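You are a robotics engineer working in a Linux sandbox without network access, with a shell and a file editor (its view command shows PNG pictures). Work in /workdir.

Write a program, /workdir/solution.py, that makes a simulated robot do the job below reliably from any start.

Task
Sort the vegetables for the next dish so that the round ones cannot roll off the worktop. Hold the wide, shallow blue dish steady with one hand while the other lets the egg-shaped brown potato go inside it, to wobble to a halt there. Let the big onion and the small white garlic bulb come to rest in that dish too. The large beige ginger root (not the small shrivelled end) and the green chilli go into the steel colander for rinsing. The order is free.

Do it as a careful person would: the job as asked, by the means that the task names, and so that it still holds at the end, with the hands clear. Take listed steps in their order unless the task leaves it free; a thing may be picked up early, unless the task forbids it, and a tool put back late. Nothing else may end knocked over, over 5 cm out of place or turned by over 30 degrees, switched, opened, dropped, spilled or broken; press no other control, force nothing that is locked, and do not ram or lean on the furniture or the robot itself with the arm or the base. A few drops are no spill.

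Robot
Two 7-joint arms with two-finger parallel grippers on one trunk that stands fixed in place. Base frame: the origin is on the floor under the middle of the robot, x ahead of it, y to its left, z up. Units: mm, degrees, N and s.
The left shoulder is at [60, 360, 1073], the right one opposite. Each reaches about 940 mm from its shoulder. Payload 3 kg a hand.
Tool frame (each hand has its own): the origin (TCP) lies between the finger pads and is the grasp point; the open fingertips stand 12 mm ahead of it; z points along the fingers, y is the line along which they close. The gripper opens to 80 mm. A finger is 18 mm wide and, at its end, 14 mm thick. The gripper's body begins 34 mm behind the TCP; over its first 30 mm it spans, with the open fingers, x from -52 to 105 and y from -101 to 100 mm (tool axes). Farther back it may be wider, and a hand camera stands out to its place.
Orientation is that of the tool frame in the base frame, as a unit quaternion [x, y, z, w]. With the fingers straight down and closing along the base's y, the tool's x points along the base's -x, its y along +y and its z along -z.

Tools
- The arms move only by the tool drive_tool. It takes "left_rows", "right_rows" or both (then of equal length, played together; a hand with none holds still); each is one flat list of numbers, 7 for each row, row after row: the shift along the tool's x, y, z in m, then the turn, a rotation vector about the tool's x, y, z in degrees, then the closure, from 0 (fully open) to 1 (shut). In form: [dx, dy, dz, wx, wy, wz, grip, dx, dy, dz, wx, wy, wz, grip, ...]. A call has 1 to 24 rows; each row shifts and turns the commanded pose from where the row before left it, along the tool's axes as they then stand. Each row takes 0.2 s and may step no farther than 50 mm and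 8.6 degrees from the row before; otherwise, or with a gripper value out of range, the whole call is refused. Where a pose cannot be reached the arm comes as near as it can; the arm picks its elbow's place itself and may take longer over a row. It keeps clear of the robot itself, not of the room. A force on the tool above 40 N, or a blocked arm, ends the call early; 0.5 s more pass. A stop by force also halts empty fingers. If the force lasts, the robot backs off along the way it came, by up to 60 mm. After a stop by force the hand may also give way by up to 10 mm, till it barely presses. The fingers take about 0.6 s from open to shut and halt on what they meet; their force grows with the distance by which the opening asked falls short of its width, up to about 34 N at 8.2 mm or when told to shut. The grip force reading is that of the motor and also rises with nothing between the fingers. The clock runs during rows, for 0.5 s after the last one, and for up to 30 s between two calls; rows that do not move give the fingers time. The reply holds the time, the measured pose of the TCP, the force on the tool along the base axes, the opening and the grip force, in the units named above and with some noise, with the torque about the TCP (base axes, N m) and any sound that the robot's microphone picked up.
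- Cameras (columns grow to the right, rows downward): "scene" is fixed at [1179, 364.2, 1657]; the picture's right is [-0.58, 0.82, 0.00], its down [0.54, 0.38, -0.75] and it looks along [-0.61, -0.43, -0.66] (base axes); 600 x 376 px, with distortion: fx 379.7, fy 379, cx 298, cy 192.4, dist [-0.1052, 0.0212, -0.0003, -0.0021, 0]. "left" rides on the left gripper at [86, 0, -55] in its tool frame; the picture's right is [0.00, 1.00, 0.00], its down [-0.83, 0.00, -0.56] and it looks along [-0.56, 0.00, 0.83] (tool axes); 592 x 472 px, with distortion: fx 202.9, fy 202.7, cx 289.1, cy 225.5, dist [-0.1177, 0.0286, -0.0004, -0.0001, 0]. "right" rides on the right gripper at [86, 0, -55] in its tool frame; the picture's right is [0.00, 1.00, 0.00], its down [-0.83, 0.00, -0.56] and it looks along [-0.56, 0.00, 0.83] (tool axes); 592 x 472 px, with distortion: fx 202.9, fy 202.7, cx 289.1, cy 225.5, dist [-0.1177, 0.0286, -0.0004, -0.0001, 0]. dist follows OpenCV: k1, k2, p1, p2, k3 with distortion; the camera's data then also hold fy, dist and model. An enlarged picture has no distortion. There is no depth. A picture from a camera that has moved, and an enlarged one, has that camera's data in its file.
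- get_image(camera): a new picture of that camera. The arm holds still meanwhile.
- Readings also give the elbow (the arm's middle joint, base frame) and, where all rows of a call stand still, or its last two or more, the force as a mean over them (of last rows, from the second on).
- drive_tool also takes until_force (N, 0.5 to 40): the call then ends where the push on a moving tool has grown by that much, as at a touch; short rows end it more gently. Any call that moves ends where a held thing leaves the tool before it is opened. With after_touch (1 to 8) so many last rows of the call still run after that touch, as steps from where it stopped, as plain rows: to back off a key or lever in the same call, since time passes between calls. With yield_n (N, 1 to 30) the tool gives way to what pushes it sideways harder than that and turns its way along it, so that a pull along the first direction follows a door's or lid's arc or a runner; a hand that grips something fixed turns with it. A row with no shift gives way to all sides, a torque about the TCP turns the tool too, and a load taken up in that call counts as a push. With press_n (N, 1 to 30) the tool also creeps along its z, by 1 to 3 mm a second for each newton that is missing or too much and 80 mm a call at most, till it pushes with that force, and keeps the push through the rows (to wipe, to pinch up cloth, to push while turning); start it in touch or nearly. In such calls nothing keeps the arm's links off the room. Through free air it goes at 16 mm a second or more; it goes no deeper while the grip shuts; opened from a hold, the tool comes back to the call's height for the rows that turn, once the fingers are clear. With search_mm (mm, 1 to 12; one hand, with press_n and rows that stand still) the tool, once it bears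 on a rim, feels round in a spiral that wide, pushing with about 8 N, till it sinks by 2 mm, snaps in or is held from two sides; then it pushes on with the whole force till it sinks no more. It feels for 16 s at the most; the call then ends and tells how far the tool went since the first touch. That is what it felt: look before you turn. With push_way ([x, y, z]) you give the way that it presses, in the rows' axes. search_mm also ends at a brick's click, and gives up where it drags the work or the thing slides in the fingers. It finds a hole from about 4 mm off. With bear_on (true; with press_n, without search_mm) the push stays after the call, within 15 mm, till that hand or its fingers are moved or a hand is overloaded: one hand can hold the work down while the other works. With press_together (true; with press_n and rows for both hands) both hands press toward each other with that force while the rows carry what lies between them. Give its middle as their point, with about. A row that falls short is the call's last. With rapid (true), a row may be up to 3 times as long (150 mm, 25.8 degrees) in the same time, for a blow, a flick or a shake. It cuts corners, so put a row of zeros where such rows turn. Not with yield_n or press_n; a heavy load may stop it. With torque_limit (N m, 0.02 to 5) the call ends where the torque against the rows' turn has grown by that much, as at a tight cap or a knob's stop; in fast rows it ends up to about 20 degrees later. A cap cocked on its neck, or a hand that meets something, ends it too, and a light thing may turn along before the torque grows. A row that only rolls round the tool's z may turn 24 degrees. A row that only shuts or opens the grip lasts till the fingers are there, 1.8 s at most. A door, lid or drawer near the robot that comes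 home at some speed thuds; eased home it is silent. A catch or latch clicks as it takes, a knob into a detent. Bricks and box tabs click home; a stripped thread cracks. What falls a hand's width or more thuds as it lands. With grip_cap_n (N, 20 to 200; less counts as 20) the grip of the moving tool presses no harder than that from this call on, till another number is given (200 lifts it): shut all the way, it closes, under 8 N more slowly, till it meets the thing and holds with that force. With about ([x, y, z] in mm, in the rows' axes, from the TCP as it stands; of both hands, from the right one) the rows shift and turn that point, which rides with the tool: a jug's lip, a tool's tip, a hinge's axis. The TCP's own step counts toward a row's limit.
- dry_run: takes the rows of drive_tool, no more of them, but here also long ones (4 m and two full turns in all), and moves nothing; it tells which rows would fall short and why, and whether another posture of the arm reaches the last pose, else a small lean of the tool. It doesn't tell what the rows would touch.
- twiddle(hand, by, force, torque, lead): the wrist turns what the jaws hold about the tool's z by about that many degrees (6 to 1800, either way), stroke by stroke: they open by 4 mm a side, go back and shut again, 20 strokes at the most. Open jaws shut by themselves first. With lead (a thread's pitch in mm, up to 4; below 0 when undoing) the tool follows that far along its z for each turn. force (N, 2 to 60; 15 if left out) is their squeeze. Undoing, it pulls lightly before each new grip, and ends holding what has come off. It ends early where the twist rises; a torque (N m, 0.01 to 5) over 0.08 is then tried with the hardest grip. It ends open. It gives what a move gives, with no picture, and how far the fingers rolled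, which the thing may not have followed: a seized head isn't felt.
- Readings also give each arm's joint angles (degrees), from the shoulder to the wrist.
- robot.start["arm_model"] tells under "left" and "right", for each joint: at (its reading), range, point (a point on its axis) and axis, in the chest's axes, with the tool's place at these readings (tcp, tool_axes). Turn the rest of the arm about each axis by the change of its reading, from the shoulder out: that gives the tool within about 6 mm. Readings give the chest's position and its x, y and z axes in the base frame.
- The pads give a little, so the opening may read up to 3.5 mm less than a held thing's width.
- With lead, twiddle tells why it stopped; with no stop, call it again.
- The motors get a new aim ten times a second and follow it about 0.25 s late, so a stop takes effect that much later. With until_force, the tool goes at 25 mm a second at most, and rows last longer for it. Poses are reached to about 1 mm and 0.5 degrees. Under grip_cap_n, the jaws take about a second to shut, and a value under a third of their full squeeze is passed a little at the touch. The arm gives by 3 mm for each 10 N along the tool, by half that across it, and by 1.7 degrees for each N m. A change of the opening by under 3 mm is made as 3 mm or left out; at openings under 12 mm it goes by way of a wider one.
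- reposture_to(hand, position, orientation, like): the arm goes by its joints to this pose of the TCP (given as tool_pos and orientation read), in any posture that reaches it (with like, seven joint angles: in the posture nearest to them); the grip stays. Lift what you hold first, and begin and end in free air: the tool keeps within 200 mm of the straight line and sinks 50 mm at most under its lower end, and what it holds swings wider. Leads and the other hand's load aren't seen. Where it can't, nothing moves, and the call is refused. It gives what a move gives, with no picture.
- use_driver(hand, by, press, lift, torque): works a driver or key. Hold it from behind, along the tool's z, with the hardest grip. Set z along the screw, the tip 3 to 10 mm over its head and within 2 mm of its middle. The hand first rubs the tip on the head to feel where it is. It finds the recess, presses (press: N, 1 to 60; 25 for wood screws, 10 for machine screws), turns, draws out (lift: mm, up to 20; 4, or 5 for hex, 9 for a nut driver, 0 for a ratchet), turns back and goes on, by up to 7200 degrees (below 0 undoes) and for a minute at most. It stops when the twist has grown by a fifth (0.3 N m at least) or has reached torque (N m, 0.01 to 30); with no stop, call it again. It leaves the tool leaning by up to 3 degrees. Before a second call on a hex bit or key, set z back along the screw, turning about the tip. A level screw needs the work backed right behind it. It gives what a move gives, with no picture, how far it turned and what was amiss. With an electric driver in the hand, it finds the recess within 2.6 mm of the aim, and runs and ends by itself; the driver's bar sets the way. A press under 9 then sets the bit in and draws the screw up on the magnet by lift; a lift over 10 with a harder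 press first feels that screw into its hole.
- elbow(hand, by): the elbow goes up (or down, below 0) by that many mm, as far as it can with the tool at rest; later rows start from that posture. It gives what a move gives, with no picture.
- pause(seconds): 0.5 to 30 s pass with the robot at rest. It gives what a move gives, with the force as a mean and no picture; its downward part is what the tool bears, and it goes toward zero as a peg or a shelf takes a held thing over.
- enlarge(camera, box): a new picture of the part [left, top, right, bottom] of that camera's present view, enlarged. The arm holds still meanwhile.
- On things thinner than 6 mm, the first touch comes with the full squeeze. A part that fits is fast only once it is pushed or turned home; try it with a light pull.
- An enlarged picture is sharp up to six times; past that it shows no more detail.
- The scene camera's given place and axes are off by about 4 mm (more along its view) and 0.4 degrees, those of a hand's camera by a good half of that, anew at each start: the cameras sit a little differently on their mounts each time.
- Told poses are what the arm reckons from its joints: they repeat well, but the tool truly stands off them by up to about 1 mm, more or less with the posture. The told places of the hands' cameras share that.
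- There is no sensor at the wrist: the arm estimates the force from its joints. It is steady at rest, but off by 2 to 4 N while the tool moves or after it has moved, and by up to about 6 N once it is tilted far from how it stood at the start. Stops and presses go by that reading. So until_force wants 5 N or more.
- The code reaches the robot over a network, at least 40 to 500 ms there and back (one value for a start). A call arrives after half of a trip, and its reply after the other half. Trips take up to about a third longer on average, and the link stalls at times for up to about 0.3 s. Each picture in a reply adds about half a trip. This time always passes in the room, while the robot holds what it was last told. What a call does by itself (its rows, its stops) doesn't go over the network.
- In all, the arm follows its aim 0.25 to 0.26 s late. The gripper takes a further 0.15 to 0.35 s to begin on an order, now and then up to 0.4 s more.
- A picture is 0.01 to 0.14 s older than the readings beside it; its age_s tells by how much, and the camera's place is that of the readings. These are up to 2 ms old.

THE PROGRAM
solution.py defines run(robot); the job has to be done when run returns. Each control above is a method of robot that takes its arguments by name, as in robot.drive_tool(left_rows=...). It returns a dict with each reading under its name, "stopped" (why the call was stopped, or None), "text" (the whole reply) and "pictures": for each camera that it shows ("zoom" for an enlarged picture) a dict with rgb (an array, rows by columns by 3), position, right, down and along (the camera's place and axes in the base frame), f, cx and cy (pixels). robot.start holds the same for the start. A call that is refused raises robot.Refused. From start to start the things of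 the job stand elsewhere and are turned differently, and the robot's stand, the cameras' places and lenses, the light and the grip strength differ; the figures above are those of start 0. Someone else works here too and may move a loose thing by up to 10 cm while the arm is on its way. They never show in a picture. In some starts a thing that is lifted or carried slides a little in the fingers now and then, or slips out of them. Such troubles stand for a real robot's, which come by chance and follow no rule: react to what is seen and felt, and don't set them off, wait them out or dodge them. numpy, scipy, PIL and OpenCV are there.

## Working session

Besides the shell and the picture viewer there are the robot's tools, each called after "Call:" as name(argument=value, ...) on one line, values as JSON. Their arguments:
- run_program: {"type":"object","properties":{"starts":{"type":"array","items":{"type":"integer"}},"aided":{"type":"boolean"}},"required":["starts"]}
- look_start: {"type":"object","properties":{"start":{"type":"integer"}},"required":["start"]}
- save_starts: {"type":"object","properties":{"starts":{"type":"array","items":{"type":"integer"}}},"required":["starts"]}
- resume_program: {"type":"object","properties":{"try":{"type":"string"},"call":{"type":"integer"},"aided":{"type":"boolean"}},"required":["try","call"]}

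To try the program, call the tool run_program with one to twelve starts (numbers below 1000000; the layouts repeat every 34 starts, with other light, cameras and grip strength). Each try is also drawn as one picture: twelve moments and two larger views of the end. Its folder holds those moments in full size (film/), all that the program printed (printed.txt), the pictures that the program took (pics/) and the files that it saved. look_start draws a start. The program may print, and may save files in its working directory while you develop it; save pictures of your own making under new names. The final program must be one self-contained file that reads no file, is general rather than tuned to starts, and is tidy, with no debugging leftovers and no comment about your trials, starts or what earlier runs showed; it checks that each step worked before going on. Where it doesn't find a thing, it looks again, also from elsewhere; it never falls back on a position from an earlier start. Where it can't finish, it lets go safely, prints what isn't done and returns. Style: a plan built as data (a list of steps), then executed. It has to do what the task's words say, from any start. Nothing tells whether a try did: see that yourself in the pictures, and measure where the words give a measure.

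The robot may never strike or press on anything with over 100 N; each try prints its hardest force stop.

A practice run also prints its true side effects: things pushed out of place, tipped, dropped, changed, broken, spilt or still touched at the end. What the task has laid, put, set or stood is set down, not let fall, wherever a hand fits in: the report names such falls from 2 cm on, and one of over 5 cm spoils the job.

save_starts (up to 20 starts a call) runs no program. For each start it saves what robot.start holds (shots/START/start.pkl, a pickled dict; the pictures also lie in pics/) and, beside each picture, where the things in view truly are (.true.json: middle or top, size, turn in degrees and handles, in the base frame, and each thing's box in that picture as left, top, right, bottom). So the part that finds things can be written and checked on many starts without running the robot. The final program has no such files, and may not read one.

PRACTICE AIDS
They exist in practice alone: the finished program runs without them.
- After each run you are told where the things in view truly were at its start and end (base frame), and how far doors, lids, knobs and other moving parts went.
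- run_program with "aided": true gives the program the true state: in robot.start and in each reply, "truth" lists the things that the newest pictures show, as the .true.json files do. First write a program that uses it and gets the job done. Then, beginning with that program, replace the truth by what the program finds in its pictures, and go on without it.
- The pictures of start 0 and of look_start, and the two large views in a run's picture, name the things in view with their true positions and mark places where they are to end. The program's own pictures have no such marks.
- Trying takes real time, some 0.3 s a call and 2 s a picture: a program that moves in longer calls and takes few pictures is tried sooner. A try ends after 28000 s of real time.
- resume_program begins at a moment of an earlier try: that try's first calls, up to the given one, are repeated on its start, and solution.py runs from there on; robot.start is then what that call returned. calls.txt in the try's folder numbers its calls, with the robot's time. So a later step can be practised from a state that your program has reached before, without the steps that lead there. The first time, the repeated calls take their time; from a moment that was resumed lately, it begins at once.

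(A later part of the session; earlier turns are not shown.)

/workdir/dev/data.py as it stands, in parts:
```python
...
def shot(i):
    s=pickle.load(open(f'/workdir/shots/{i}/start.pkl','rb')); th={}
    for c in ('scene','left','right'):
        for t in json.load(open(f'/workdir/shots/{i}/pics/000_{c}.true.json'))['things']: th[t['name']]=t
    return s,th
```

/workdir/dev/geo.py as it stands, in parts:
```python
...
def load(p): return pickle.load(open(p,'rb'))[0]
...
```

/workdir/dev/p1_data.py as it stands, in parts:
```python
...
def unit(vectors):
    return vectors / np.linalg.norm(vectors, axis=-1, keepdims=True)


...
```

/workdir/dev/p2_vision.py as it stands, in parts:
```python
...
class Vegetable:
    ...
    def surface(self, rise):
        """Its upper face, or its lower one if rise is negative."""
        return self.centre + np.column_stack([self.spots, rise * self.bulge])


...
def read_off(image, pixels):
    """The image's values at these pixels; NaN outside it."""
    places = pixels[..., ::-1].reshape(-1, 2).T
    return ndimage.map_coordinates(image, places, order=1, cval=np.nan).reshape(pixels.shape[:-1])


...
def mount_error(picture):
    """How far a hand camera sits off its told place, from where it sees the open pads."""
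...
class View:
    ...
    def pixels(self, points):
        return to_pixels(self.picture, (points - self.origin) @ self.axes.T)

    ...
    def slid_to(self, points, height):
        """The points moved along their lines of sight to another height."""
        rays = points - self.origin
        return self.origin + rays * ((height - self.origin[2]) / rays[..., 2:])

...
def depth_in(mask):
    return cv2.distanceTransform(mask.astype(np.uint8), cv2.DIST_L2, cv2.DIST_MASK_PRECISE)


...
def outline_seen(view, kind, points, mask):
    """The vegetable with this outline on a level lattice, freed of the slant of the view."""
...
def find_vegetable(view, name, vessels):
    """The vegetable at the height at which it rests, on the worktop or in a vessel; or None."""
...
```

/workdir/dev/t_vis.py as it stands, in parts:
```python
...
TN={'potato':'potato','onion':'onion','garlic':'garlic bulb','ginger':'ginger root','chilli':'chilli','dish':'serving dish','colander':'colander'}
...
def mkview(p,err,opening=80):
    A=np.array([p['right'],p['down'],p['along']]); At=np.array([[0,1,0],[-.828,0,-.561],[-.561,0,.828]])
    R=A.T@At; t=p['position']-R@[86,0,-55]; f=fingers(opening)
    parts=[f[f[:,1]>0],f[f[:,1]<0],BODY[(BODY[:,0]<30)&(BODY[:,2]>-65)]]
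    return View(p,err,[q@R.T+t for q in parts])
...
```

```bash
cd /workdir && cat dev/p2_vision.py
```

```text
# ------------------------------------------------------------------------------------ seeing

LIGHT, WARM, GREEN = range(3)
CHANNELS = np.array([(1 / 3, 1 / 3, 1 / 3), (1, 0, -1), (-0.5, 1, -0.5)], np.float32)


@dataclass
class Vessel:
    centre: np.ndarray          # the middle of its rim
    handles: float = None       # the direction of its handles, if it has any


@dataclass
class Vegetable:
    centre: np.ndarray          # the middle of its widest section
    spots: np.ndarray           # that section, as (x, y) from the centre
    bulge: np.ndarray           # its thickness at each spot, from 0 at the edge to 1
    vessel: str = None          # the vessel that it lies in

    def surface(self, rise):
        """Its upper face, or its lower one if rise is negative."""
        return self.centre + np.column_stack([self.spots, rise * self.bulge])


def to_pixels(picture, seen):
    """Column and row of points that are given along the camera's own axes."""
    x, y = (seen[..., i] / np.maximum(seen[..., 2], 1.0) for i in (0, 1))
    k1, k2, p1, p2, k3 = picture["dist"]
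    r2 = x * x + y * y
    gain = 1 + r2 * (k1 + r2 * (k2 + r2 * k3))
    column = picture["f"] * (x * gain + 2 * p1 * x * y + p2 * (r2 + 2 * x * x)) + picture["cx"]
    row = picture["fy"] * (y * gain + 2 * p2 * x * y + p1 * (r2 + 2 * y * y)) + picture["cy"]
    return np.clip(np.stack([column, row], -1) - 0.5, -1e4, 1e4)


def read_off(image, pixels):
    """The image's values at these pixels; NaN outside it."""
    places = pixels[..., ::-1].reshape(-1, 2).T
    return ndimage.map_coordinates(image, places, order=1, cval=np.nan).reshape(pixels.shape[:-1])


def climb(score, start, spans):
    """The best point near start, searched in ever finer lattices, and its score."""
    for span in spans:
        points = start + lattice(*[np.linspace(-s, s, 9 if s else 1) for s in span]).reshape(-1, 3)
        scores = score(points)
        start = points[scores.argmax()]
    return start, scores.max()


def mount_error(picture):
    """How far a hand camera sits off its told place, from where it sees the open pads."""
    shade = np.sqrt(cv2.GaussianBlur(picture["rgb"].mean(-1), (0, 0), 0.8))
    sides = np.diff(PAD_OUTLINE, axis=0)
    edge = PAD_OUTLINE[:-1] + np.linspace(0.2, 0.8, 8)[:, None, None] * sides
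    outward = 0.7 * unit(np.cross(sides, (0, 0, 1)))
    outside, inside = (np.vstack([p.reshape(-1, 3), p.reshape(-1, 3) * (-1, 1, 1)])
                       for p in (edge + outward, edge - outward))

    def contrast(errors):
        light, dark = (read_off(shade, to_pixels(picture, p - errors[:, None])) for p in (outside, inside))
        return np.tanh((light - dark) / 4).mean(1)

    errors = lattice(np.arange(-6, 6.1, 0.8), np.arange(-6, 6.1, 0.8), np.arange(-9, 9.1, 1.8)).reshape(-1, 3)
    error, match = climb(contrast, errors[contrast(errors).argmax()], [(0.8, 0.8, 1.6)])
    return error if match > 0.35 else np.zeros(3)


class View:
    """A hand camera's picture, from which colours are read at points of the room."""

    def __init__(self, picture, error, own_parts):
        self.picture = picture
        self.axes = np.array([picture["right"], picture["down"], picture["along"]])
        self.origin = picture["position"] + error @ self.axes
        rgb = cv2.GaussianBlur(picture["rgb"].astype(np.float32), (0, 0), 1.0)
        colours = np.log(rgb + 8) @ CHANNELS.T
        hidden = np.zeros(rgb.shape[:2], np.uint8)
        for part in own_parts:
            cv2.fillConvexPoly(hidden, cv2.convexHull(self.pixels(part).round().astype(np.int32)), 1)
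        colours[cv2.dilate(hidden, np.ones((7, 7), np.uint8)) > 0] = np.nan
        self.colours = colours - self.worktop_colour(colours, rgb.max(-1))

    def worktop_colour(self, colours, brightest):
        pixels = self.pixels(self.plane(WORKTOP, 6.0, front=WORK_DEPTH[0] + 100))
        found = np.stack([read_off(colours[..., c], pixels) for c in range(3)], -1)
        plain = (abs(found[..., WARM] - 0.07) < 0.2) & (abs(found[..., GREEN]) < 0.06)
        unclipped = plain & (read_off(brightest, pixels) < 250)
        found = found[unclipped if unclipped.sum() > 50 else plain]
        if len(found) == 0:
            return np.array([5.3, 0.07, 0.01], np.float32)
        return np.median(found[found[:, LIGHT] >= np.percentile(found[:, LIGHT], 40)], 0)

    def pixels(self, points):
        return to_pixels(self.picture, (points - self.origin) @ self.axes.T)

    def colour(self, points, channel):
        return read_off(self.colours[..., channel], self.pixels(points))

    def plane(self, height, spacing, front=WORK_DEPTH[0]):
        """A level lattice over the part of the worktop that lies under the camera."""
        reach = np.clip(1.3 * (self.origin[2] - height), 250, 480)
        xs = np.arange(front, WORK_DEPTH[1], spacing)
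        ys = np.round(self.origin[1]) + np.arange(-reach, reach, spacing)
        return lattice(xs, ys, [height])[:, :, 0]

    def slid_to(self, points, height):
        """The points moved along their lines of sight to another height."""
        rays = points - self.origin
        return self.origin + rays * ((height - self.origin[2]) / rays[..., 2:])

    def ring_steps(self, centres, spokes, radius, gap, channel):
        """By how much a colour rises outward across rings, at each spoke."""
        inner, outer = (self.colour(centres[:, None] + spokes * r, channel) for r in (radius - gap, radius + gap))
        return outer - inner


def ring_mean(values, least):
    """The mean round each ring, lowered where less than the share least of it is in view."""
    seen = np.isfinite(values).sum(-1)
    return np.nansum(values, -1) / np.maximum(seen, least * values.shape[-1])


def find_dish(view):
    spokes = heading(np.arange(0, 360, 5))

    def rim(centres, gap=1.5, every=1):
        return ring_mean(np.tanh(view.ring_steps(centres, spokes[::every], 114.0, gap, WARM)), 0.5)

    centres = view.plane(944.0, 8.0).reshape(-1, 3)
    centre, _ = climb(lambda c: rim(c, 4), centres[rim(centres, 8, 3).argmax()], [(10, 10, 0)])
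    centre, _ = climb(rim, centre, [(4, 4, 0), (1, 1, 0)])
    return Vessel(centre) if rim(centre[None], 4)[0] > 0.45 else None


def find_colander(view):
    spokes = heading(np.arange(0, 360, 3))

    def bowl(centres, gap=6, every=1):
        steps = view.ring_steps(centres, spokes[::every], 115.0, gap, LIGHT)
        grey = abs(view.colour(centres[:, None] + 105 * spokes[::every], WARM)) < 0.15
        return ring_mean(np.tanh(steps / 0.2) * grey, 0.45)

    def rim(centres):
        inner = np.tanh(view.ring_steps(centres, spokes, 112.0, 1.5, LIGHT) / 0.2)
        outer = np.tanh(view.ring_steps(centres, spokes, 119.5, 1.0, LIGHT) / 0.2)
        return ring_mean(inner + abs(outer), 0.45)

    centres = view.plane(1022.0, 7.0).reshape(-1, 3)
    centre, match = climb(bowl, centres[bowl(centres, 9, 4).argmax()], [(8, 8, 0)])
    centre, sharpness = climb(rim, centre, [(5, 5, 0), (1, 1, 0)])
    if match < 0.6 or sharpness < 0.45:
        return None
    return Vessel(centre, find_handles(view, centre))


def find_handles(view, centre):
    """The direction in which thin wires stand out from the rim; None if there are none in view."""
    ways = np.arange(0, 360, 2.0)
    out, aside = heading(ways)[:, None], heading(ways + 90)[:, None]
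    along = np.linspace(0, 1, 8)[:, None]
    wires = [(146 * out + (40 * along - 20) * aside, out)]
    wires += [((122 + 16 * along) * out + side * (32 - 2 * along) * aside, aside) for side in (-1, 1)]
    ridges = []
    for wire, across in wires:
        cuts = np.stack([view.colour(centre + wire + shift * across, LIGHT) for shift in (-5, -2, 0, 2, 5)])
        ridges.append(np.tanh((np.minimum(cuts[0], cuts[-1]) - cuts[1:-1].min(0)) / 0.1))
    both = np.hstack(ridges).reshape(2, len(ways) // 2, -1)
    scores = ring_mean(np.hstack(both), 0.5)
    return ways[scores.argmax()] if scores.max() > 0.3 else None


def coloured(view, points, warm, green):
    warmth, greenness = view.colour(points, WARM), view.colour(points, GREEN)
    return (warm[0] < warmth) & (warmth < warm[1]) & (green[0] < greenness) & (greenness < green[1])


def depth_in(mask):
    return cv2.distanceTransform(mask.astype(np.uint8), cv2.DIST_L2, cv2.DIST_MASK_PRECISE)


def patches(mask, neck):
    """The parts of a mask that hang together by more than a neck of that radius."""
    cores, _ = ndimage.label(depth_in(mask) > neck)
    pad = int(2 * neck) + 4
    for label, box in enumerate(ndimage.find_objects(cores), 1):
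        window = tuple(slice(max(s.start - pad, 0), s.stop + pad) for s in box)
        yield window, mask[window] & (depth_in(cores[window] != label) <= 1.4 * neck + 2)


def outline_seen(view, kind, points, mask):
    """The vegetable with this outline on a level lattice, freed of the slant of the view."""
    rays = points[mask] - view.origin
    sight = np.average(unit(rays), 0, np.linalg.norm(rays, axis=1) ** -3)
    centre = view.slid_to(view.origin + sight, points[0, 0, 2])
    spots = points[mask][:, :2] - points[mask][:, :2].mean(0)
    away = sight[:2] / (np.linalg.norm(sight[:2]) + 1e-9)
    smear = kind.top / 2 * np.linalg.norm(sight[:2]) / abs(sight[2])
    shrink = np.sqrt(max(1 - (smear / (2 * np.std(spots @ away))) ** 2, 0.4))
    spots -= (1 - shrink) * np.outer(spots @ away, away)
    depth = depth_in(np.pad(mask, 1))[1:-1, 1:-1][mask]
    return Vegetable(centre, spots, np.sqrt(1 - (1 - depth / depth.max()) ** 2))


def find_by_outline(view, kind):
    """All whole patches of this vegetable's colour and shape, the largest first."""
    points = view.plane(WORKTOP + kind.waist, 1.0)
    mask = coloured(view, points, kind.warm, kind.green)
    if kind.warm[0] > 0.25:
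        mask &= ~wooden(view, points)
    mask = ndimage.binary_fill_holes(ndimage.binary_closing(mask, iterations=2))
    in_view = depth_in(np.pad(np.isfinite(view.colour(points, LIGHT)), 1))[1:-1, 1:-1] > 4
    found = []
    for window, patch in patches(mask, 0.55 * kind.core[0]):
        core = depth_in(np.pad(patch, 1)).max()
        if kind.core[0] <= core <= kind.core[1] and in_view[window][patch].all():
            seen = outline_seen(view, kind, points[window], patch)
            length = np.ptp(seen.spots @ heading(np.arange(0, 180, 10))[:, :2].T, axis=0).max()
            plump = patch.sum() / cv2.contourArea(cv2.convexHull(np.argwhere(patch)))
            if kind.length[0] <= length <= kind.length[1] and (plump > 0.92 or not kind.rolls):
                found.append(seen)
    return sorted(found, key=lambda seen: -len(seen.spots))


def wooden(view, points):
    """Where the picture shows wood, which is redder than potato and ginger."""
    warmth, greenness = (ndimage.uniform_filter(np.nan_to_num(view.colour(points, c)), 7) for c in (WARM, GREEN))
    return (warmth > 0.3) & (greenness < 0.115 * warmth)


def find_garlic(view, kind):
    """White on white, the garlic is found as a ball that is a little warmer than its ground."""
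    radius = kind.core[0]
    turns = heading(np.arange(0, 360, 10))

    def spokes(centres):
        sight = unit(centres - view.origin)
        first = unit(np.cross(sight, (1, 0, 0)))
        return turns[:, :1] * first[:, None] + turns[:, 1:2] * np.cross(sight, first)[:, None]

    def ball(centres, gap):
        rays = spokes(centres)
        inside = np.hstack([centres[:, None] + share * radius * rays[:, ::2] for share in (0.3, 0.65)])
        edge = ring_mean(np.tanh(-view.ring_steps(centres, rays, radius, gap, WARM) / 0.06), 1.0)
        return edge * coloured(view, inside, kind.warm, kind.green).mean(1)

    centres = view.plane(WORKTOP + kind.waist + 2, 4.0).reshape(-1, 3)
    centres = centres[coloured(view, centres, kind.warm, kind.green)]
    if len(centres) == 0:
        return []
    centre, match = climb(lambda c: ball(c, 6), centres[ball(centres, 7).argmax()], [(4, 4, 0)])
    centre, _ = climb(lambda c: ball(c, 2.5), centre, [(4, 4, 0), (1, 1, 0)])
    spots = lattice(*[np.arange(-radius, radius + 1)] * 2).reshape(-1, 2)
    spots = spots[np.hypot(*spots.T) <= radius]
    bulge = np.sqrt(1 - (np.hypot(*spots.T) / radius) ** 2)
    return [Vegetable(centre - (0, 0, 2), spots, bulge)] if match > 0.35 else []


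def find_vegetable(view, name, vessels):
    """The vegetable at the height at which it rests, on the worktop or in a vessel; or None."""
    kind = KINDS[name]
    for seen in (find_garlic if name == "garlic" else find_by_outline)(view, kind):
        for vessel_name, vessel in vessels.items():
            profile = PROFILES[vessel_name]
            at_rim = view.slid_to(seen.centre, max(profile[-1, 1], seen.centre[2]))
            if level_gap(at_rim, vessel.centre) < profile[-1, 0] - 8:
                seen.vessel = vessel_name
                for _ in range(3):
                    underside = seen.surface(-kind.waist)
                    sunk = np.interp(level_gap(underside, vessel.centre), *profile.T) - underside[:, 2]
                    seen.centre = view.slid_to(seen.centre, seen.centre[2] + 0.7 * sunk.max())
        if level_gap(seen.centre, view.origin) < 1.35 * (view.origin[2] - seen.centre[2]):
            return seen
    return None


def find_clutter(view):
    """Points on top of the other things on the worktop: the board, and the chayotes on it."""
    board, fruit = view.plane(WORKTOP + 23, 2.0), view.plane(WORKTOP + 55, 2.0)
    found = [np.zeros((0, 3))]
    for points, mask, rise in ((board, wooden(view, board), 0),
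                               (fruit, coloured(view, fruit, (0.35, 1.0), (0.22, 1.0)), 31)):
        found += [points[window][patch] + (0, 0, rise) for window, patch in patches(mask, 7)]
    return np.vstack(found)


def find_wall(view):
    """The y of the dark seam along which the worktop meets the side wall, or None."""
    ys = view.origin[1] + np.arange(120, 480, 2.0)
    light = view.colour(lattice(np.arange(620, 800, 6.0), ys, [WORKTOP])[:, :, 0], LIGHT)
    seam = np.nan_to_num(np.minimum(light[:, :-16], light[:, 16:]) - light[:, 8:-8])
    depth = np.percentile(seam, 30, axis=0)
    return ys[8 + depth.argmax()] if depth.max() > 0.02 else None
```

```bash
cd /workdir && cat dev/t_vis.py dev/data.py dev/lib0.py dev/geo.py dev/mont.py
```

```text
import sys,glob,time; sys.path.insert(0,'/workdir/dev')
from data import *
src=open('/workdir/dev/p1_data.py').read()+open('/workdir/dev/p2_vision.py').read()
exec(src)
TN={'potato':'potato','onion':'onion','garlic':'garlic bulb','ginger':'ginger root','chilli':'chilli','dish':'serving dish','colander':'colander'}
np.set_printoptions(precision=1,suppress=True,linewidth=200)
def mkview(p,err,opening=80):
    A=np.array([p['right'],p['down'],p['along']]); At=np.array([[0,1,0],[-.828,0,-.561],[-.561,0,.828]])
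    R=A.T@At; t=p['position']-R@[86,0,-55]; f=fingers(opening)
    parts=[f[f[:,1]>0],f[f[:,1]<0],BODY[(BODY[:,0]<30)&(BODY[:,2]>-65)]]
    return View(p,err,[q@R.T+t for q in parts])
def check(tag,v,th,must,E):
    ves={}
    for n,f in (('dish',find_dish),('colander',find_colander)):
        r=f(v)
        if r: ves[n]=r
    res=dict(ves); res.update({n:find_vegetable(v,n,ves) for n in KINDS})
    for n in TN:
        r=res.get(n); t=th.get(TN[n])
        if r is None:
            if n in must: print(tag,'MISS',n)
            continue
        if t is None: print(tag,'no truth',n,r.centre); continue
        e=r.centre[:2]-t['centre'][:2]
        if np.hypot(*e)>(16 if n in('chilli','ginger') else 6): print(tag,'BAD',n,e)
        elif n in must: E.setdefault(n,[]).append(e)
        if n=='colander' and n in must and (r.handles is None or abs(wrapped(2*(r.handles-t['yaw'])))>10): print(tag,'handles',r.handles,t['yaw'])
def report(E):
    for n,e in E.items(): e=np.array(e); print(n,len(e),'mean',e.mean(0),'sd',e.std(0),'max',abs(e).max(0))
if __name__=='__main__':
    E={};E2={}; t0=time.time()
    for s in (37,51,85,104,119,105,69,117):
        s0,th0=shot(s); err={c:mount_error(s0['pictures'][c]) for c in ('left','right')}
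        for n,c,must in (('left','left',['potato','onion','garlic']),('right','right',['ginger','chilli','colander','dish']),('pot','left',['potato']),('oni','left',['onion']),('gar','left',['garlic']),('col','right',['colander']),('gin','right',['ginger']),('chi','right',['chilli']),('ser','right',['dish'])):
            p,r=pickle.load(open(f'/workdir/runs/008_start{s}/d_{n}.pkl','rb')); th=dict(th0); th.update({t['name']:t for t in r['truth']})
            v=mkview(p,err[c]); check(f'{s} {n}',v,th,must,E if len(must)>1 else E2)
            if n=='left': print(s,'wall',find_wall(v),len(find_clutter(v)))
    report(E); report(E2); print(time.time()-t0)
import json,pickle,glob,os,numpy as np
def starts():
    return sorted(int(os.path.basename(p)) for p in glob.glob('/workdir/shots/*'))
def shot(i):
    s=pickle.load(open(f'/workdir/shots/{i}/start.pkl','rb')); th={}
    for c in ('scene','left','right'):
        for t in json.load(open(f'/workdir/shots/{i}/pics/000_{c}.true.json'))['things']: th[t['name']]=t
    return s,th
import numpy as np, time, pickle
from scipy.spatial.transform import Rotation as Rot
from PIL import Image
DOWN=np.diag([-1.,1.,-1.])
def ori(yaw=0,pitch=0,roll=0):
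    return Rot.from_euler('z',yaw,degrees=True).as_matrix()@DOWN@Rot.from_euler('y',pitch,degrees=True).as_matrix()@Rot.from_euler('x',roll,degrees=True).as_matrix()
class Bot:
    def __init__(s,robot):
        s.r=robot; s.last=robot.start; s.grip={'left':0.,'right':0.}; s.n=0
    def pose(s,h):
        return np.array(s.last[h+'_tool_pos'],float),Rot.from_quat(s.last[h+'_orientation']).as_matrix()
    def rows(s,h,p,R,step=40,turn=7.5):
        p0,R0=s.pose(h); R=R0 if R is None else R; p=np.array(p,float)
        rv=Rot.from_matrix(R0.T@R).as_rotvec()
        n=int(max(1,np.ceil(np.linalg.norm(p-p0)/step),np.ceil(np.degrees(np.linalg.norm(rv))/turn)))
        out=[]
        for i in range(n):
            Ri=R0@Rot.from_rotvec(rv*i/n).as_matrix()
            out.append(list(Ri.T@(p-p0)/n/1000)+list(np.degrees(rv)/n)+[s.grip[h]])
        return out
    def move(s,h,p,R=None,step=40,**kw):
        rows=s.rows(h,p,R,step)
        for i in range(0,len(rows),24):
            s.last=s.r.drive_tool(**{h+'_rows':[float(v) for r in rows[i:i+24] for v in r]},**kw)
            if s.last['stopped']: break
        q,Rq=s.pose(h)
        print(h,'->',np.round(p,1),'at',q,'F',s.last[h+'_ft_force'],'M',s.last[h+'_moment'],'w',s.last[h+'_width'],s.last[h+'_grip_force'],'stop',s.last['stopped'],'t',s.last['t'],'j',s.last[h+'_joint angles'])
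        return s.last
    def jaw(s,h,g,n=1,**kw):
        s.grip[h]=g
        s.last=s.r.drive_tool(**{h+'_rows':[0,0,0,0,0,0,g]*n},**kw)
        print(h,'jaw',g,'w',s.last[h+'_width'],s.last[h+'_grip_force'],'F',s.last[h+'_ft_force'],'M',s.last[h+'_moment'],s.last['stopped'],s.last['t'])
    def pic(s,cam,name,box=None):
        r=s.r.enlarge(camera=cam,box=box) if box else s.r.get_image(camera=cam)
        p=r['pictures']['zoom' if box else cam]
        Image.fromarray(p['rgb']).save(name+'.png'); pickle.dump((p,{k:v for k,v in r.items() if k!='pictures'}),open(name+'.pkl','wb'))
        return r
    def truth(s,r=None):
        return {t['name']:t for t in (r or s.last)['truth']}
import numpy as np, pickle, cv2
def load(p): return pickle.load(open(p,'rb'))[0]
def project(p,X):
    d=np.array(X,float)-p['position']; z=d@p['along']; x=d@p['right']/z; y=d@p['down']/z
    k=p.get('dist',np.zeros(5)); r2=x*x+y*y; g=1+k[0]*r2+k[1]*r2*r2
    xd=x*g+2*k[2]*x*y+k[3]*(r2+2*x*x); yd=y*g+k[2]*(r2+2*y*y)+2*k[3]*x*y
    return np.stack([p['f']*xd+p['cx'],p.get('fy',p['f'])*yd+p['cy']],-1)
def ray(p,uv):
    uv=np.array(uv,float).reshape(-1,1,2)
    K=np.array([[p['f'],0,p['cx']],[0,p.get('fy',p['f']),p['cy']],[0,0,1]])
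    n=cv2.undistortPointsIter(uv,K,np.array(p.get('dist',np.zeros(5))),None,None,(3,60,1e-9)).reshape(-1,2)
    d=n[:,:1]*p['right']+n[:,1:]*p['down']+p['along']; return d/np.linalg.norm(d,axis=1)[:,None]
def onz(p,uv,z):
    d=ray(p,uv); return p['position']+d*((z-p['position'][2])/d[:,2])[:,None]
def env(p,uvs,c,zs):
    return np.array([min(np.linalg.norm(onz(p,uvs,z)[:,:2]-c,axis=1)) for z in zs])
def nearest(p,uv,c):
    d=ray(p,uv)[0]; t=((np.array(c)-p['position'][:2])@d[:2])/(d[:2]@d[:2]); q=p['position']+t*d
    return round(np.linalg.norm(q[:2]-c),1),round(q[2],1)
import sys
from PIL import Image
out,cols=sys.argv[1],int(sys.argv[2]); ims=[Image.open(p).convert('RGB') for p in sys.argv[3:]]
w=max(i.width for i in ims); h=max(i.height for i in ims)
W=Image.new('RGB',(w*cols,h*((len(ims)+cols-1)//cols)))
for j,i in enumerate(ims): W.paste(i,((j%cols)*w,(j//cols)*h))
W.save(out)
```

```bash
cd /workdir && python3 dev/t_vis.py 2>&1 | tail -60; cat dev/e4.py; ls runs/008_start37
```

```text
37 wall 592.70502 10724
37 pot BAD potato [-6.2  3.7]
37 pot BAD garlic [-274.  160.]
37 chi BAD garlic [-270.5 -334. ]
51 wall 593.9957999999999 10867
51 pot BAD potato [-6.  2.]
51 oni BAD garlic [ 1.8 -5.8]
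51 gin BAD garlic [-157. -610.]
51 chi BAD garlic [-163.2 -651. ]
85 wall 595.10128 10729
85 pot BAD potato [-6.7  3. ]
85 chi BAD garlic [-160.5 -652.8]
104 wall 642.00036 6348
104 right BAD garlic [ -58.5 -451.1]
104 chi BAD garlic [-138.8 -366.5]
119 wall 596.40614 10106
119 pot BAD potato [-5.8  3.9]
119 gin BAD garlic [-154.8 -609. ]
119 chi BAD garlic [-162.  -648.8]
105 wall 594.49816 10669
105 pot BAD potato [-5.8  4.4]
105 pot BAD garlic [-273.  161.]
105 gar BAD dish [-4.5 -4.8]
105 chi BAD garlic [-271.5 -334.5]
69 wall 545.09944 5560
69 right BAD garlic [-157.2 -446. ]
69 col handles None -90.0
69 chi BAD garlic [-155.  -407.8]
117 wall 643.60358 6700
117 oni BAD potato [1.2 7.5]
117 chi BAD garlic [-196.  -453.2]
117 ser BAD garlic [-128.2 -315.2]
potato 8 mean [0.5 0.7] sd [0.7 2.4] max [1.8 3.7]
onion 8 mean [-1.1 -0.4] sd [0.8 2.5] max [2.2 4.8]
garlic 8 mean [-0.1 -0.3] sd [1.2 1.2] max [2.  2.5]
ginger 8 mean [-1.9 -2.5] sd [2.9 3.3] max [7.1 6.1]
chilli 8 mean [-0.1 -3.1] sd [1.2 2.2] max [2.3 5.1]
dish 8 mean [0.4 0.1] sd [0.8 1. ] max [1.5 1.8]
colander 8 mean [-0.7  0. ] sd [1.1 0.8] max [3.  1.3]
onion 8 mean [-1.8 -0.7] sd [0.5 0.9] max [2.8 1.8]
garlic 8 mean [-1.   2.7] sd [0.3 1. ] max [1.5 4.8]
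colander 8 mean [ 0.5 -0.5] sd [0.9 0.7] max [1.5 1.5]
ginger 8 mean [-2.2  2.1] sd [2.8 2.5] max [5.4 5.6]
chilli 8 mean [-1.3 -5.3] sd [2.1 3.5] max [4.2 8.3]
dish 8 mean [ 0.  -0.1] sd [0.6 0.4] max [1.  0.8]
potato 3 mean [-0.9  4.2] sd [1.8 1.3] max [3.4 5.7]
31.92459988594055
def run(robot):
    b=Bot(robot); T=b.truth()
    b.move('left',[690,250,1150],ori(0,8)); b.move('right',[690,-330,1150],ori(0,8))
    b.pic('left','d_left'); b.pic('right','d_right')
    for n,z,yaw in (('potato',1020,-30),('onion',1030,20),('garlic bulb',1020,-60)):
        c=T[n]['centre']; b.move('left',[c[0],c[1],z],ori(yaw)); b.pic('left','d_'+n[:3])
    c=T['colander']['centre']; b.move('right',[c[0]+50,c[1],1160],ori(0,5)); b.pic('right','d_col')
    for n,z,yaw in (('ginger root',1040,-70),('chilli',1040,60)):
        c=T[n]['centre']; b.move('right',[c[0],c[1],z],ori(yaw)); b.pic('right','d_'+n[:3])
    c=T['serving dish']['centre']; b.move('right',[c[0]-60,c[1]-60,1040],ori(-45,0,-20)); b.pic('right','d_ser')
calls.txt
d_chi.pkl
d_chi.png
d_col.pkl
d_col.png
d_gar.pkl
d_gar.png
d_gin.pkl
d_gin.png
d_left.pkl
d_left.png
d_oni.pkl
d_oni.png
d_pot.pkl
d_pot.png
d_right.pkl
d_right.png
d_ser.pkl
d_ser.png
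film
film.png
pics
printed.txt
solution.py
```

```bash
cd /workdir && python3 dev/mont.py view/m1.png 3 runs/008_start37/d_{left,right,pot,oni,gar,col,gin,chi,ser}.png
```

```text
(no output)
```

View /workdir/view/m1.png

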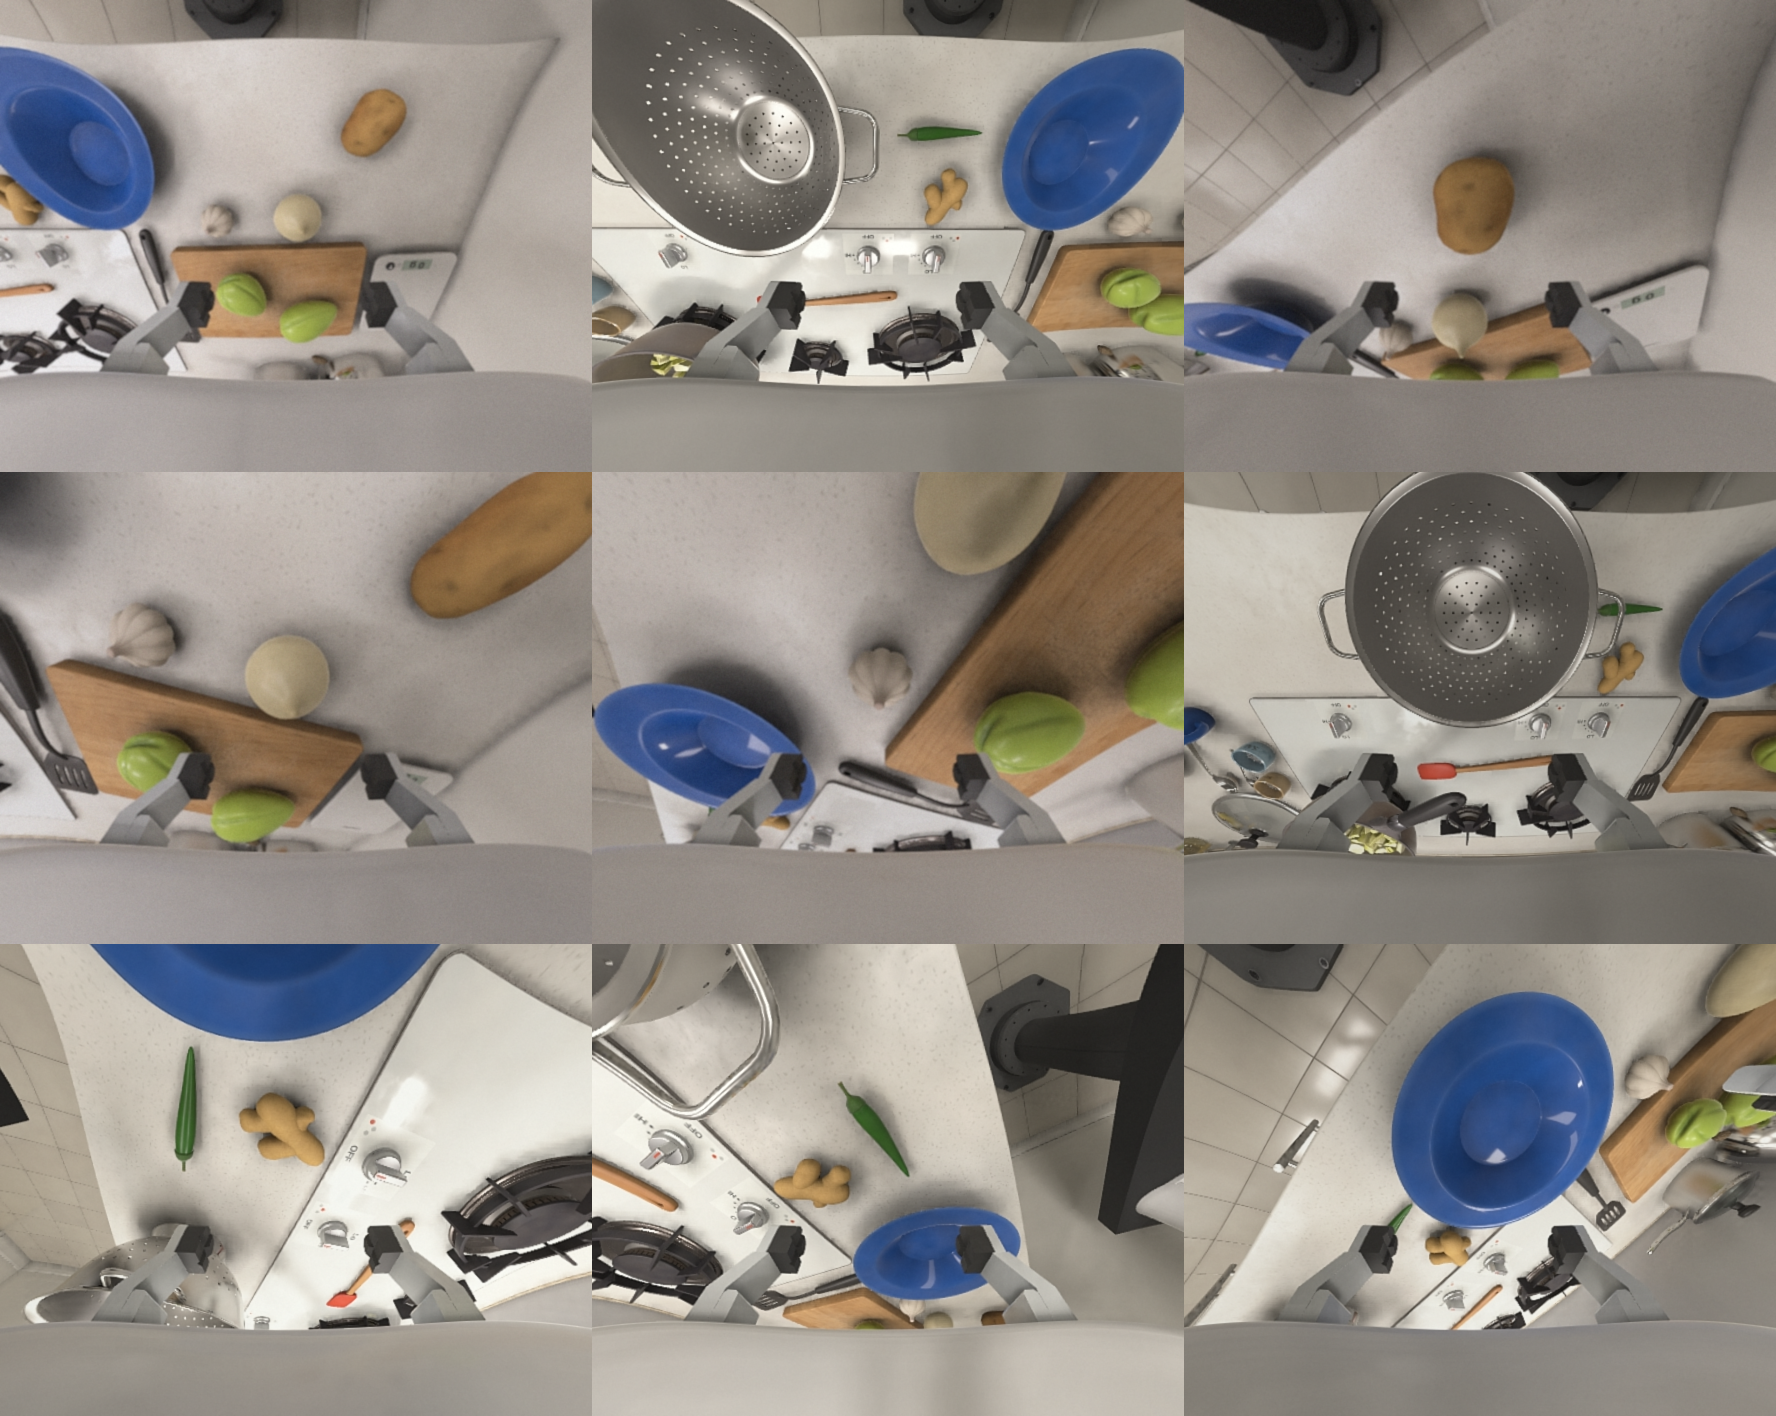

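```bash
cd /workdir && cat > dev/t_ov.py <<'EOF'
import sys; sys.path.insert(0,'/workdir/dev')
from t_vis import *
from PIL import Image
def overlay(v,r,t,half=70,zoom=4):
    c=v.pixels(np.array(t['centre'],float)); x0,y0=(c-half).astype(int)
    im=np.pad(v.picture['rgb'],((200,200),(200,200),(0,0)))[y0+200:y0+200+2*half,x0+200:x0+200+2*half]
    im=cv2.resize(im,None,fx=zoom,fy=zoom,interpolation=cv2.INTER_CUBIC).copy()
    def dot(P,col,rad=1):
        for q in v.pixels(np.atleast_2d(P)):
            cv2.circle(im,tuple(((q-(x0,y0)+.5)*zoom-.5).round().astype(int)),rad,col,-1)
    if r is not None:
        e=r.bulge<0.4; dot(r.surface(0)[e],(0,255,0),0); dot(r.centre,(0,255,0),3)
    dot(np.array(t['centre'],float),(255,0,0),3)
    a=np.radians(t['yaw']); Rz=np.array([[np.cos(a),-np.sin(a),0],[np.sin(a),np.cos(a),0],[0,0,1]])
    sx,sy,sz=np.array(t['size'])/2
    B=np.array([(x,y,0) for x in np.linspace(-sx,sx,30) for y in (-sy,sy)]+[(x,y,0) for y in np.linspace(-sy,sy,30) for x in (-sx,sx)])
    dot(B@Rz.T+t['centre'],(255,0,0),1)
    return im
if __name__=='__main__':
    ims=[]
    for s in (37,51,104,117):
        s0,th0=shot(s); err={c:mount_error(s0['pictures'][c]) for c in ('left','right')}
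        for n,k in (('pot','potato'),('oni','onion'),('gar','garlic')):
            p,r=pickle.load(open(f'/workdir/runs/008_start{s}/d_{n}.pkl','rb')); th=dict(th0); th.update({t['name']:t for t in r['truth']})
            v=mkview(p,err['left']); ims.append(overlay(v,find_vegetable(v,k,{}),th[TN[k]],zoom=3)); print(th[TN[k]])
    Image.fromarray(np.hstack([np.vstack(ims[i:i+3]) for i in range(0,12,3)])).save('/workdir/view/o.png')
EOF
python3 dev/t_ov.py
```

```text
{'name': 'potato', 'centre': [606.0, 363.0, 926.0], 'size': [91.0, 66.0, 53.0], 'yaw': 150.0, 'tilt': 0, 'foot_top_z': [900.0, 953.0]}
{'name': 'onion', 'centre': [741.0, 265.0, 939.0], 'size': [74.0, 74.0, 78.0], 'yaw': 176.0, 'tilt': 0, 'foot_top_z': [900.0, 978.0]}
{'name': 'garlic bulb', 'centre': [753.0, 132.0, 926.0], 'size': [56.0, 56.0, 51.0], 'yaw': 81.0, 'tilt': 0, 'foot_top_z': [900.0, 951.0]}
{'name': 'potato', 'centre': [560.0, 154.0, 926.0], 'size': [91.0, 66.0, 53.0], 'yaw': 165.0, 'tilt': 0, 'foot_top_z': [900.0, 953.0]}
{'name': 'onion', 'centre': [724.0, 202.0, 939.0], 'size': [74.0, 74.0, 78.0], 'yaw': 176.0, 'tilt': 0, 'foot_top_z': [900.0, 978.0]}
{'name': 'garlic bulb', 'centre': [640.0, 344.0, 926.0], 'size': [56.0, 56.0, 51.0], 'yaw': -179.0, 'tilt': 0, 'foot_top_z': [900.0, 951.0]}
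{'name': 'potato', 'centre': [604.0, 435.0, 926.0], 'size': [91.0, 66.0, 53.0], 'yaw': 94.0, 'tilt': 0, 'foot_top_z': [900.0, 953.0]}
{'name': 'onion', 'centre': [773.0, 306.0, 939.0], 'size': [74.0, 74.0, 78.0], 'yaw': 28.0, 'tilt': 0, 'foot_top_z': [900.0, 978.0]}
{'name': 'garlic bulb', 'centre': [589.0, 186.0, 926.0], 'size': [56.0, 56.0, 51.0], 'yaw': 40.0, 'tilt': 0, 'foot_top_z': [900.0, 951.0]}
{'name': 'potato', 'centre': [762.0, 372.0, 926.0], 'size': [91.0, 66.0, 53.0], 'yaw': 87.0, 'tilt': 0, 'foot_top_z': [900.0, 953.0]}
{'name': 'onion', 'centre': [743.0, 498.0, 939.0], 'size': [74.0, 74.0, 78.0], 'yaw': -16.0, 'tilt': 0, 'foot_top_z': [900.0, 978.0]}
{'name': 'garlic bulb', 'centre': [641.0, 260.0, 926.0], 'size': [56.0, 56.0, 51.0], 'yaw': 174.0, 'tilt': 0, 'foot_top_z': [900.0, 951.0]}
```

View /workdir/view/o.png

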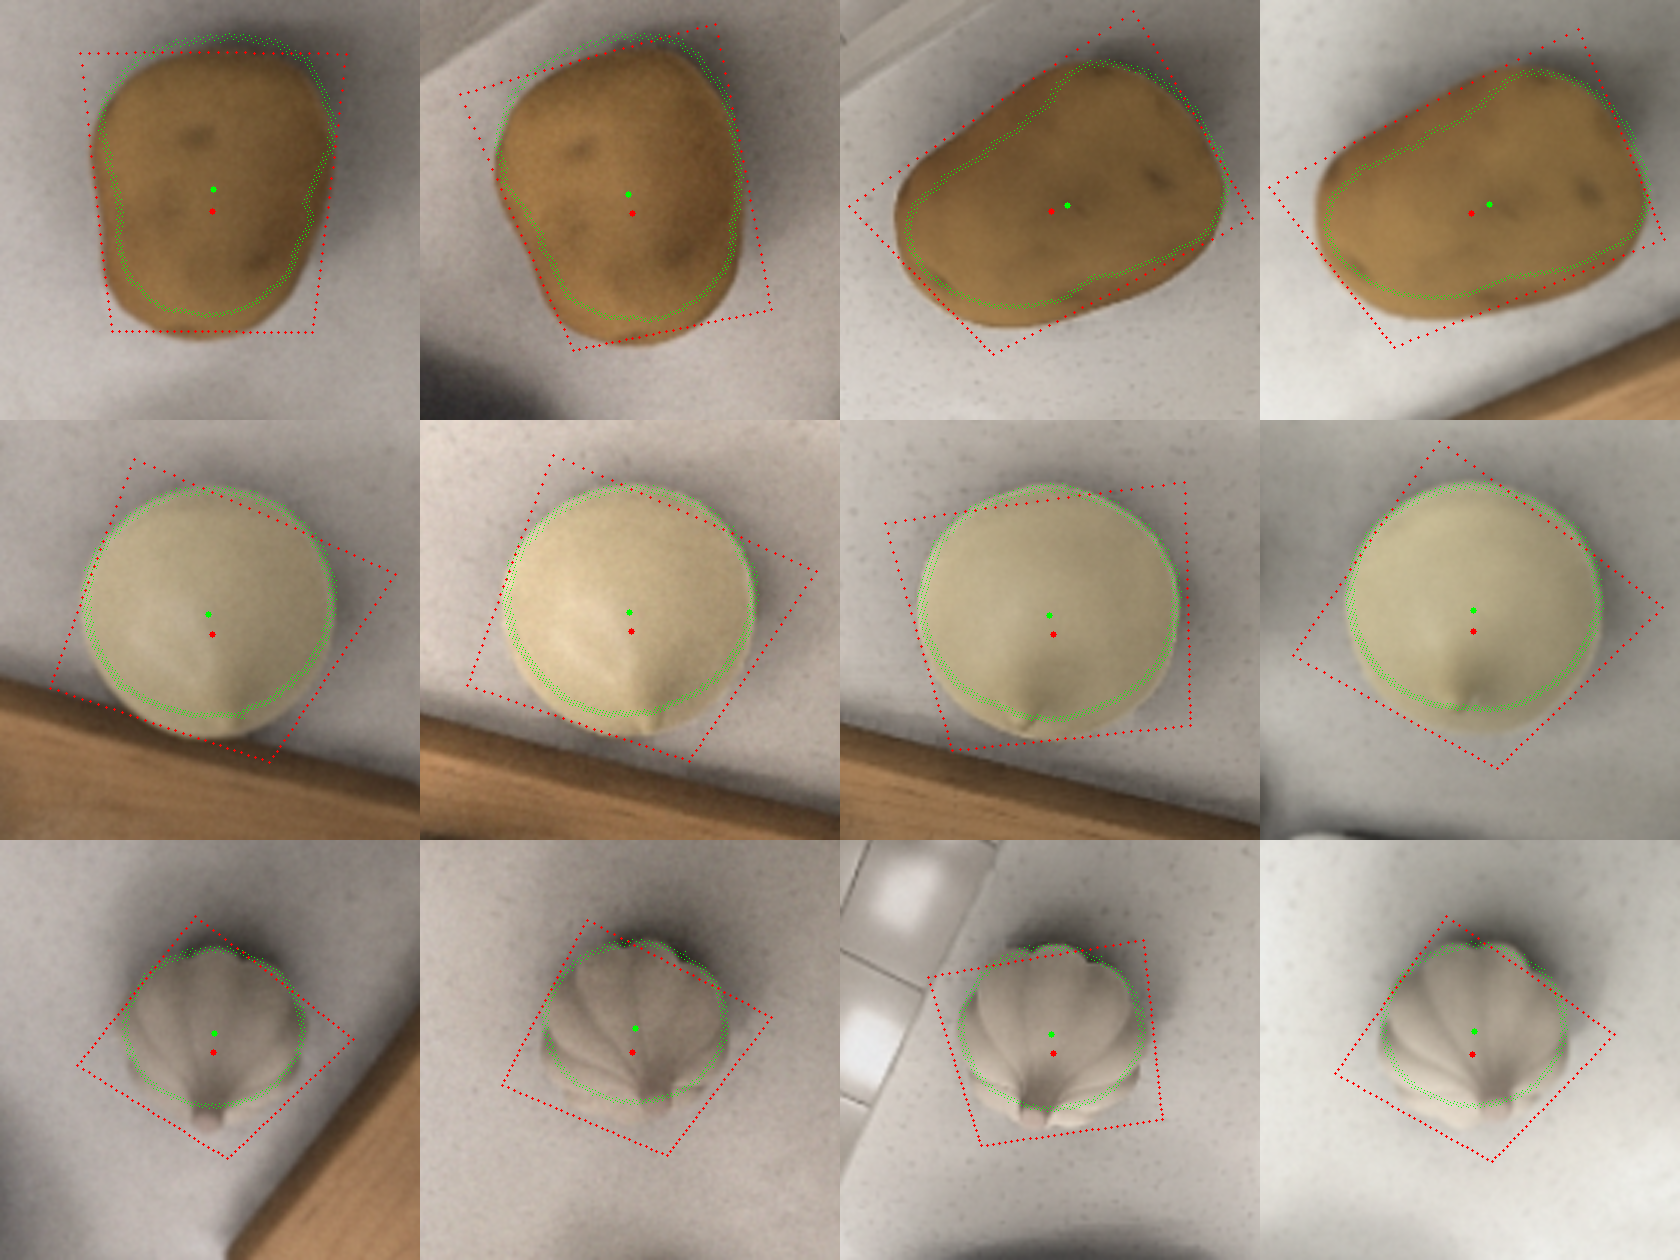

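```bash
cd /workdir && python3 - <<'EOF'
import re
s=open('dev/p2_vision.py').read()
a=s.index('def outline_seen'); b=s.index('def find_by_outline')
s=s[:a]+'''def section_of(view, kind, points, mask):
    """The widest section of a vegetable, whose flanks widen its outline in a slanted view."""
    slant = np.arccos(-unit(points - view.origin)[..., 2:])
    flank = np.tan(slant / 2) * (0, 0, kind.top / 2)
    section = mask.copy()
    for shifted in (points + flank, points - flank):
        cells = view.slid_to(shifted, points[0, 0, 2]) - points[0, 0]
        section &= read_off(mask.astype(float), cells[..., 1::-1]) > 0.5
    return section


def vegetable_with(points, section):
    centre = points[section].mean(0)
    depth = depth_in(np.pad(section, 1))[1:-1, 1:-1][section]
    return Vegetable(centre, (points[section] - centre)[:, :2], np.sqrt(1 - (1 - depth / depth.max()) ** 2))


'''+s[b:]
s=s.replace('''        core = depth_in(np.pad(patch, 1)).max()
        if kind.core[0] <= core <= kind.core[1] and in_view[window][patch].all():
            seen = outline_seen(view, kind, points[window], patch)
''','''        section = section_of(view, kind, points[window], patch)
        core = depth_in(np.pad(section, 1)).max()
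        if kind.core[0] <= core <= kind.core[1] and in_view[window][patch].all():
            seen = vegetable_with(points[window], section)
''')
open('dev/p2_vision.py','w').write(s)
EOF
python3 dev/t_vis.py 2>&1 | grep -v 'BAD garlic' | grep -v wall; python3 dev/t_ov.py >/dev/null
```

```text
105 gar BAD dish [-4.5 -4.8]
69 col handles None -90.0
117 oni BAD potato [1.5 6.6]
potato 8 mean [0.3 1.2] sd [0.9 1.9] max [1.6 3.4]
onion 8 mean [-0.9 -0.3] sd [0.9 2.4] max [1.9 4.2]
garlic 8 mean [-0.1 -0.3] sd [1.2 1.2] max [2.  2.5]
ginger 8 mean [-1.5 -1.9] sd [2.7 3.3] max [5.4 5.7]
chilli 8 mean [-0.3 -1.8] sd [1.6 1.9] max [3.8 3.4]
dish 8 mean [0.4 0.1] sd [0.8 1. ] max [1.5 1.8]
colander 8 mean [-0.7  0. ] sd [1.1 0.8] max [3.  1.3]
potato 8 mean [-2.5  2.5] sd [1.9 1.4] max [4.4 5. ]
onion 8 mean [-1.4 -0.6] sd [0.6 0.9] max [2.4 1.6]
garlic 8 mean [-1.   2.7] sd [0.3 1. ] max [1.5 4.8]
colander 8 mean [ 0.5 -0.5] sd [0.9 0.7] max [1.5 1.5]
ginger 8 mean [-1.5  0.2] sd [2.4 3.1] max [4.4 3.8]
chilli 8 mean [-1.6 -3.3] sd [2.2 2.9] max [6.2 6.3]
dish 8 mean [ 0.  -0.1] sd [0.6 0.4] max [1.  0.8]
35.09315085411072
```

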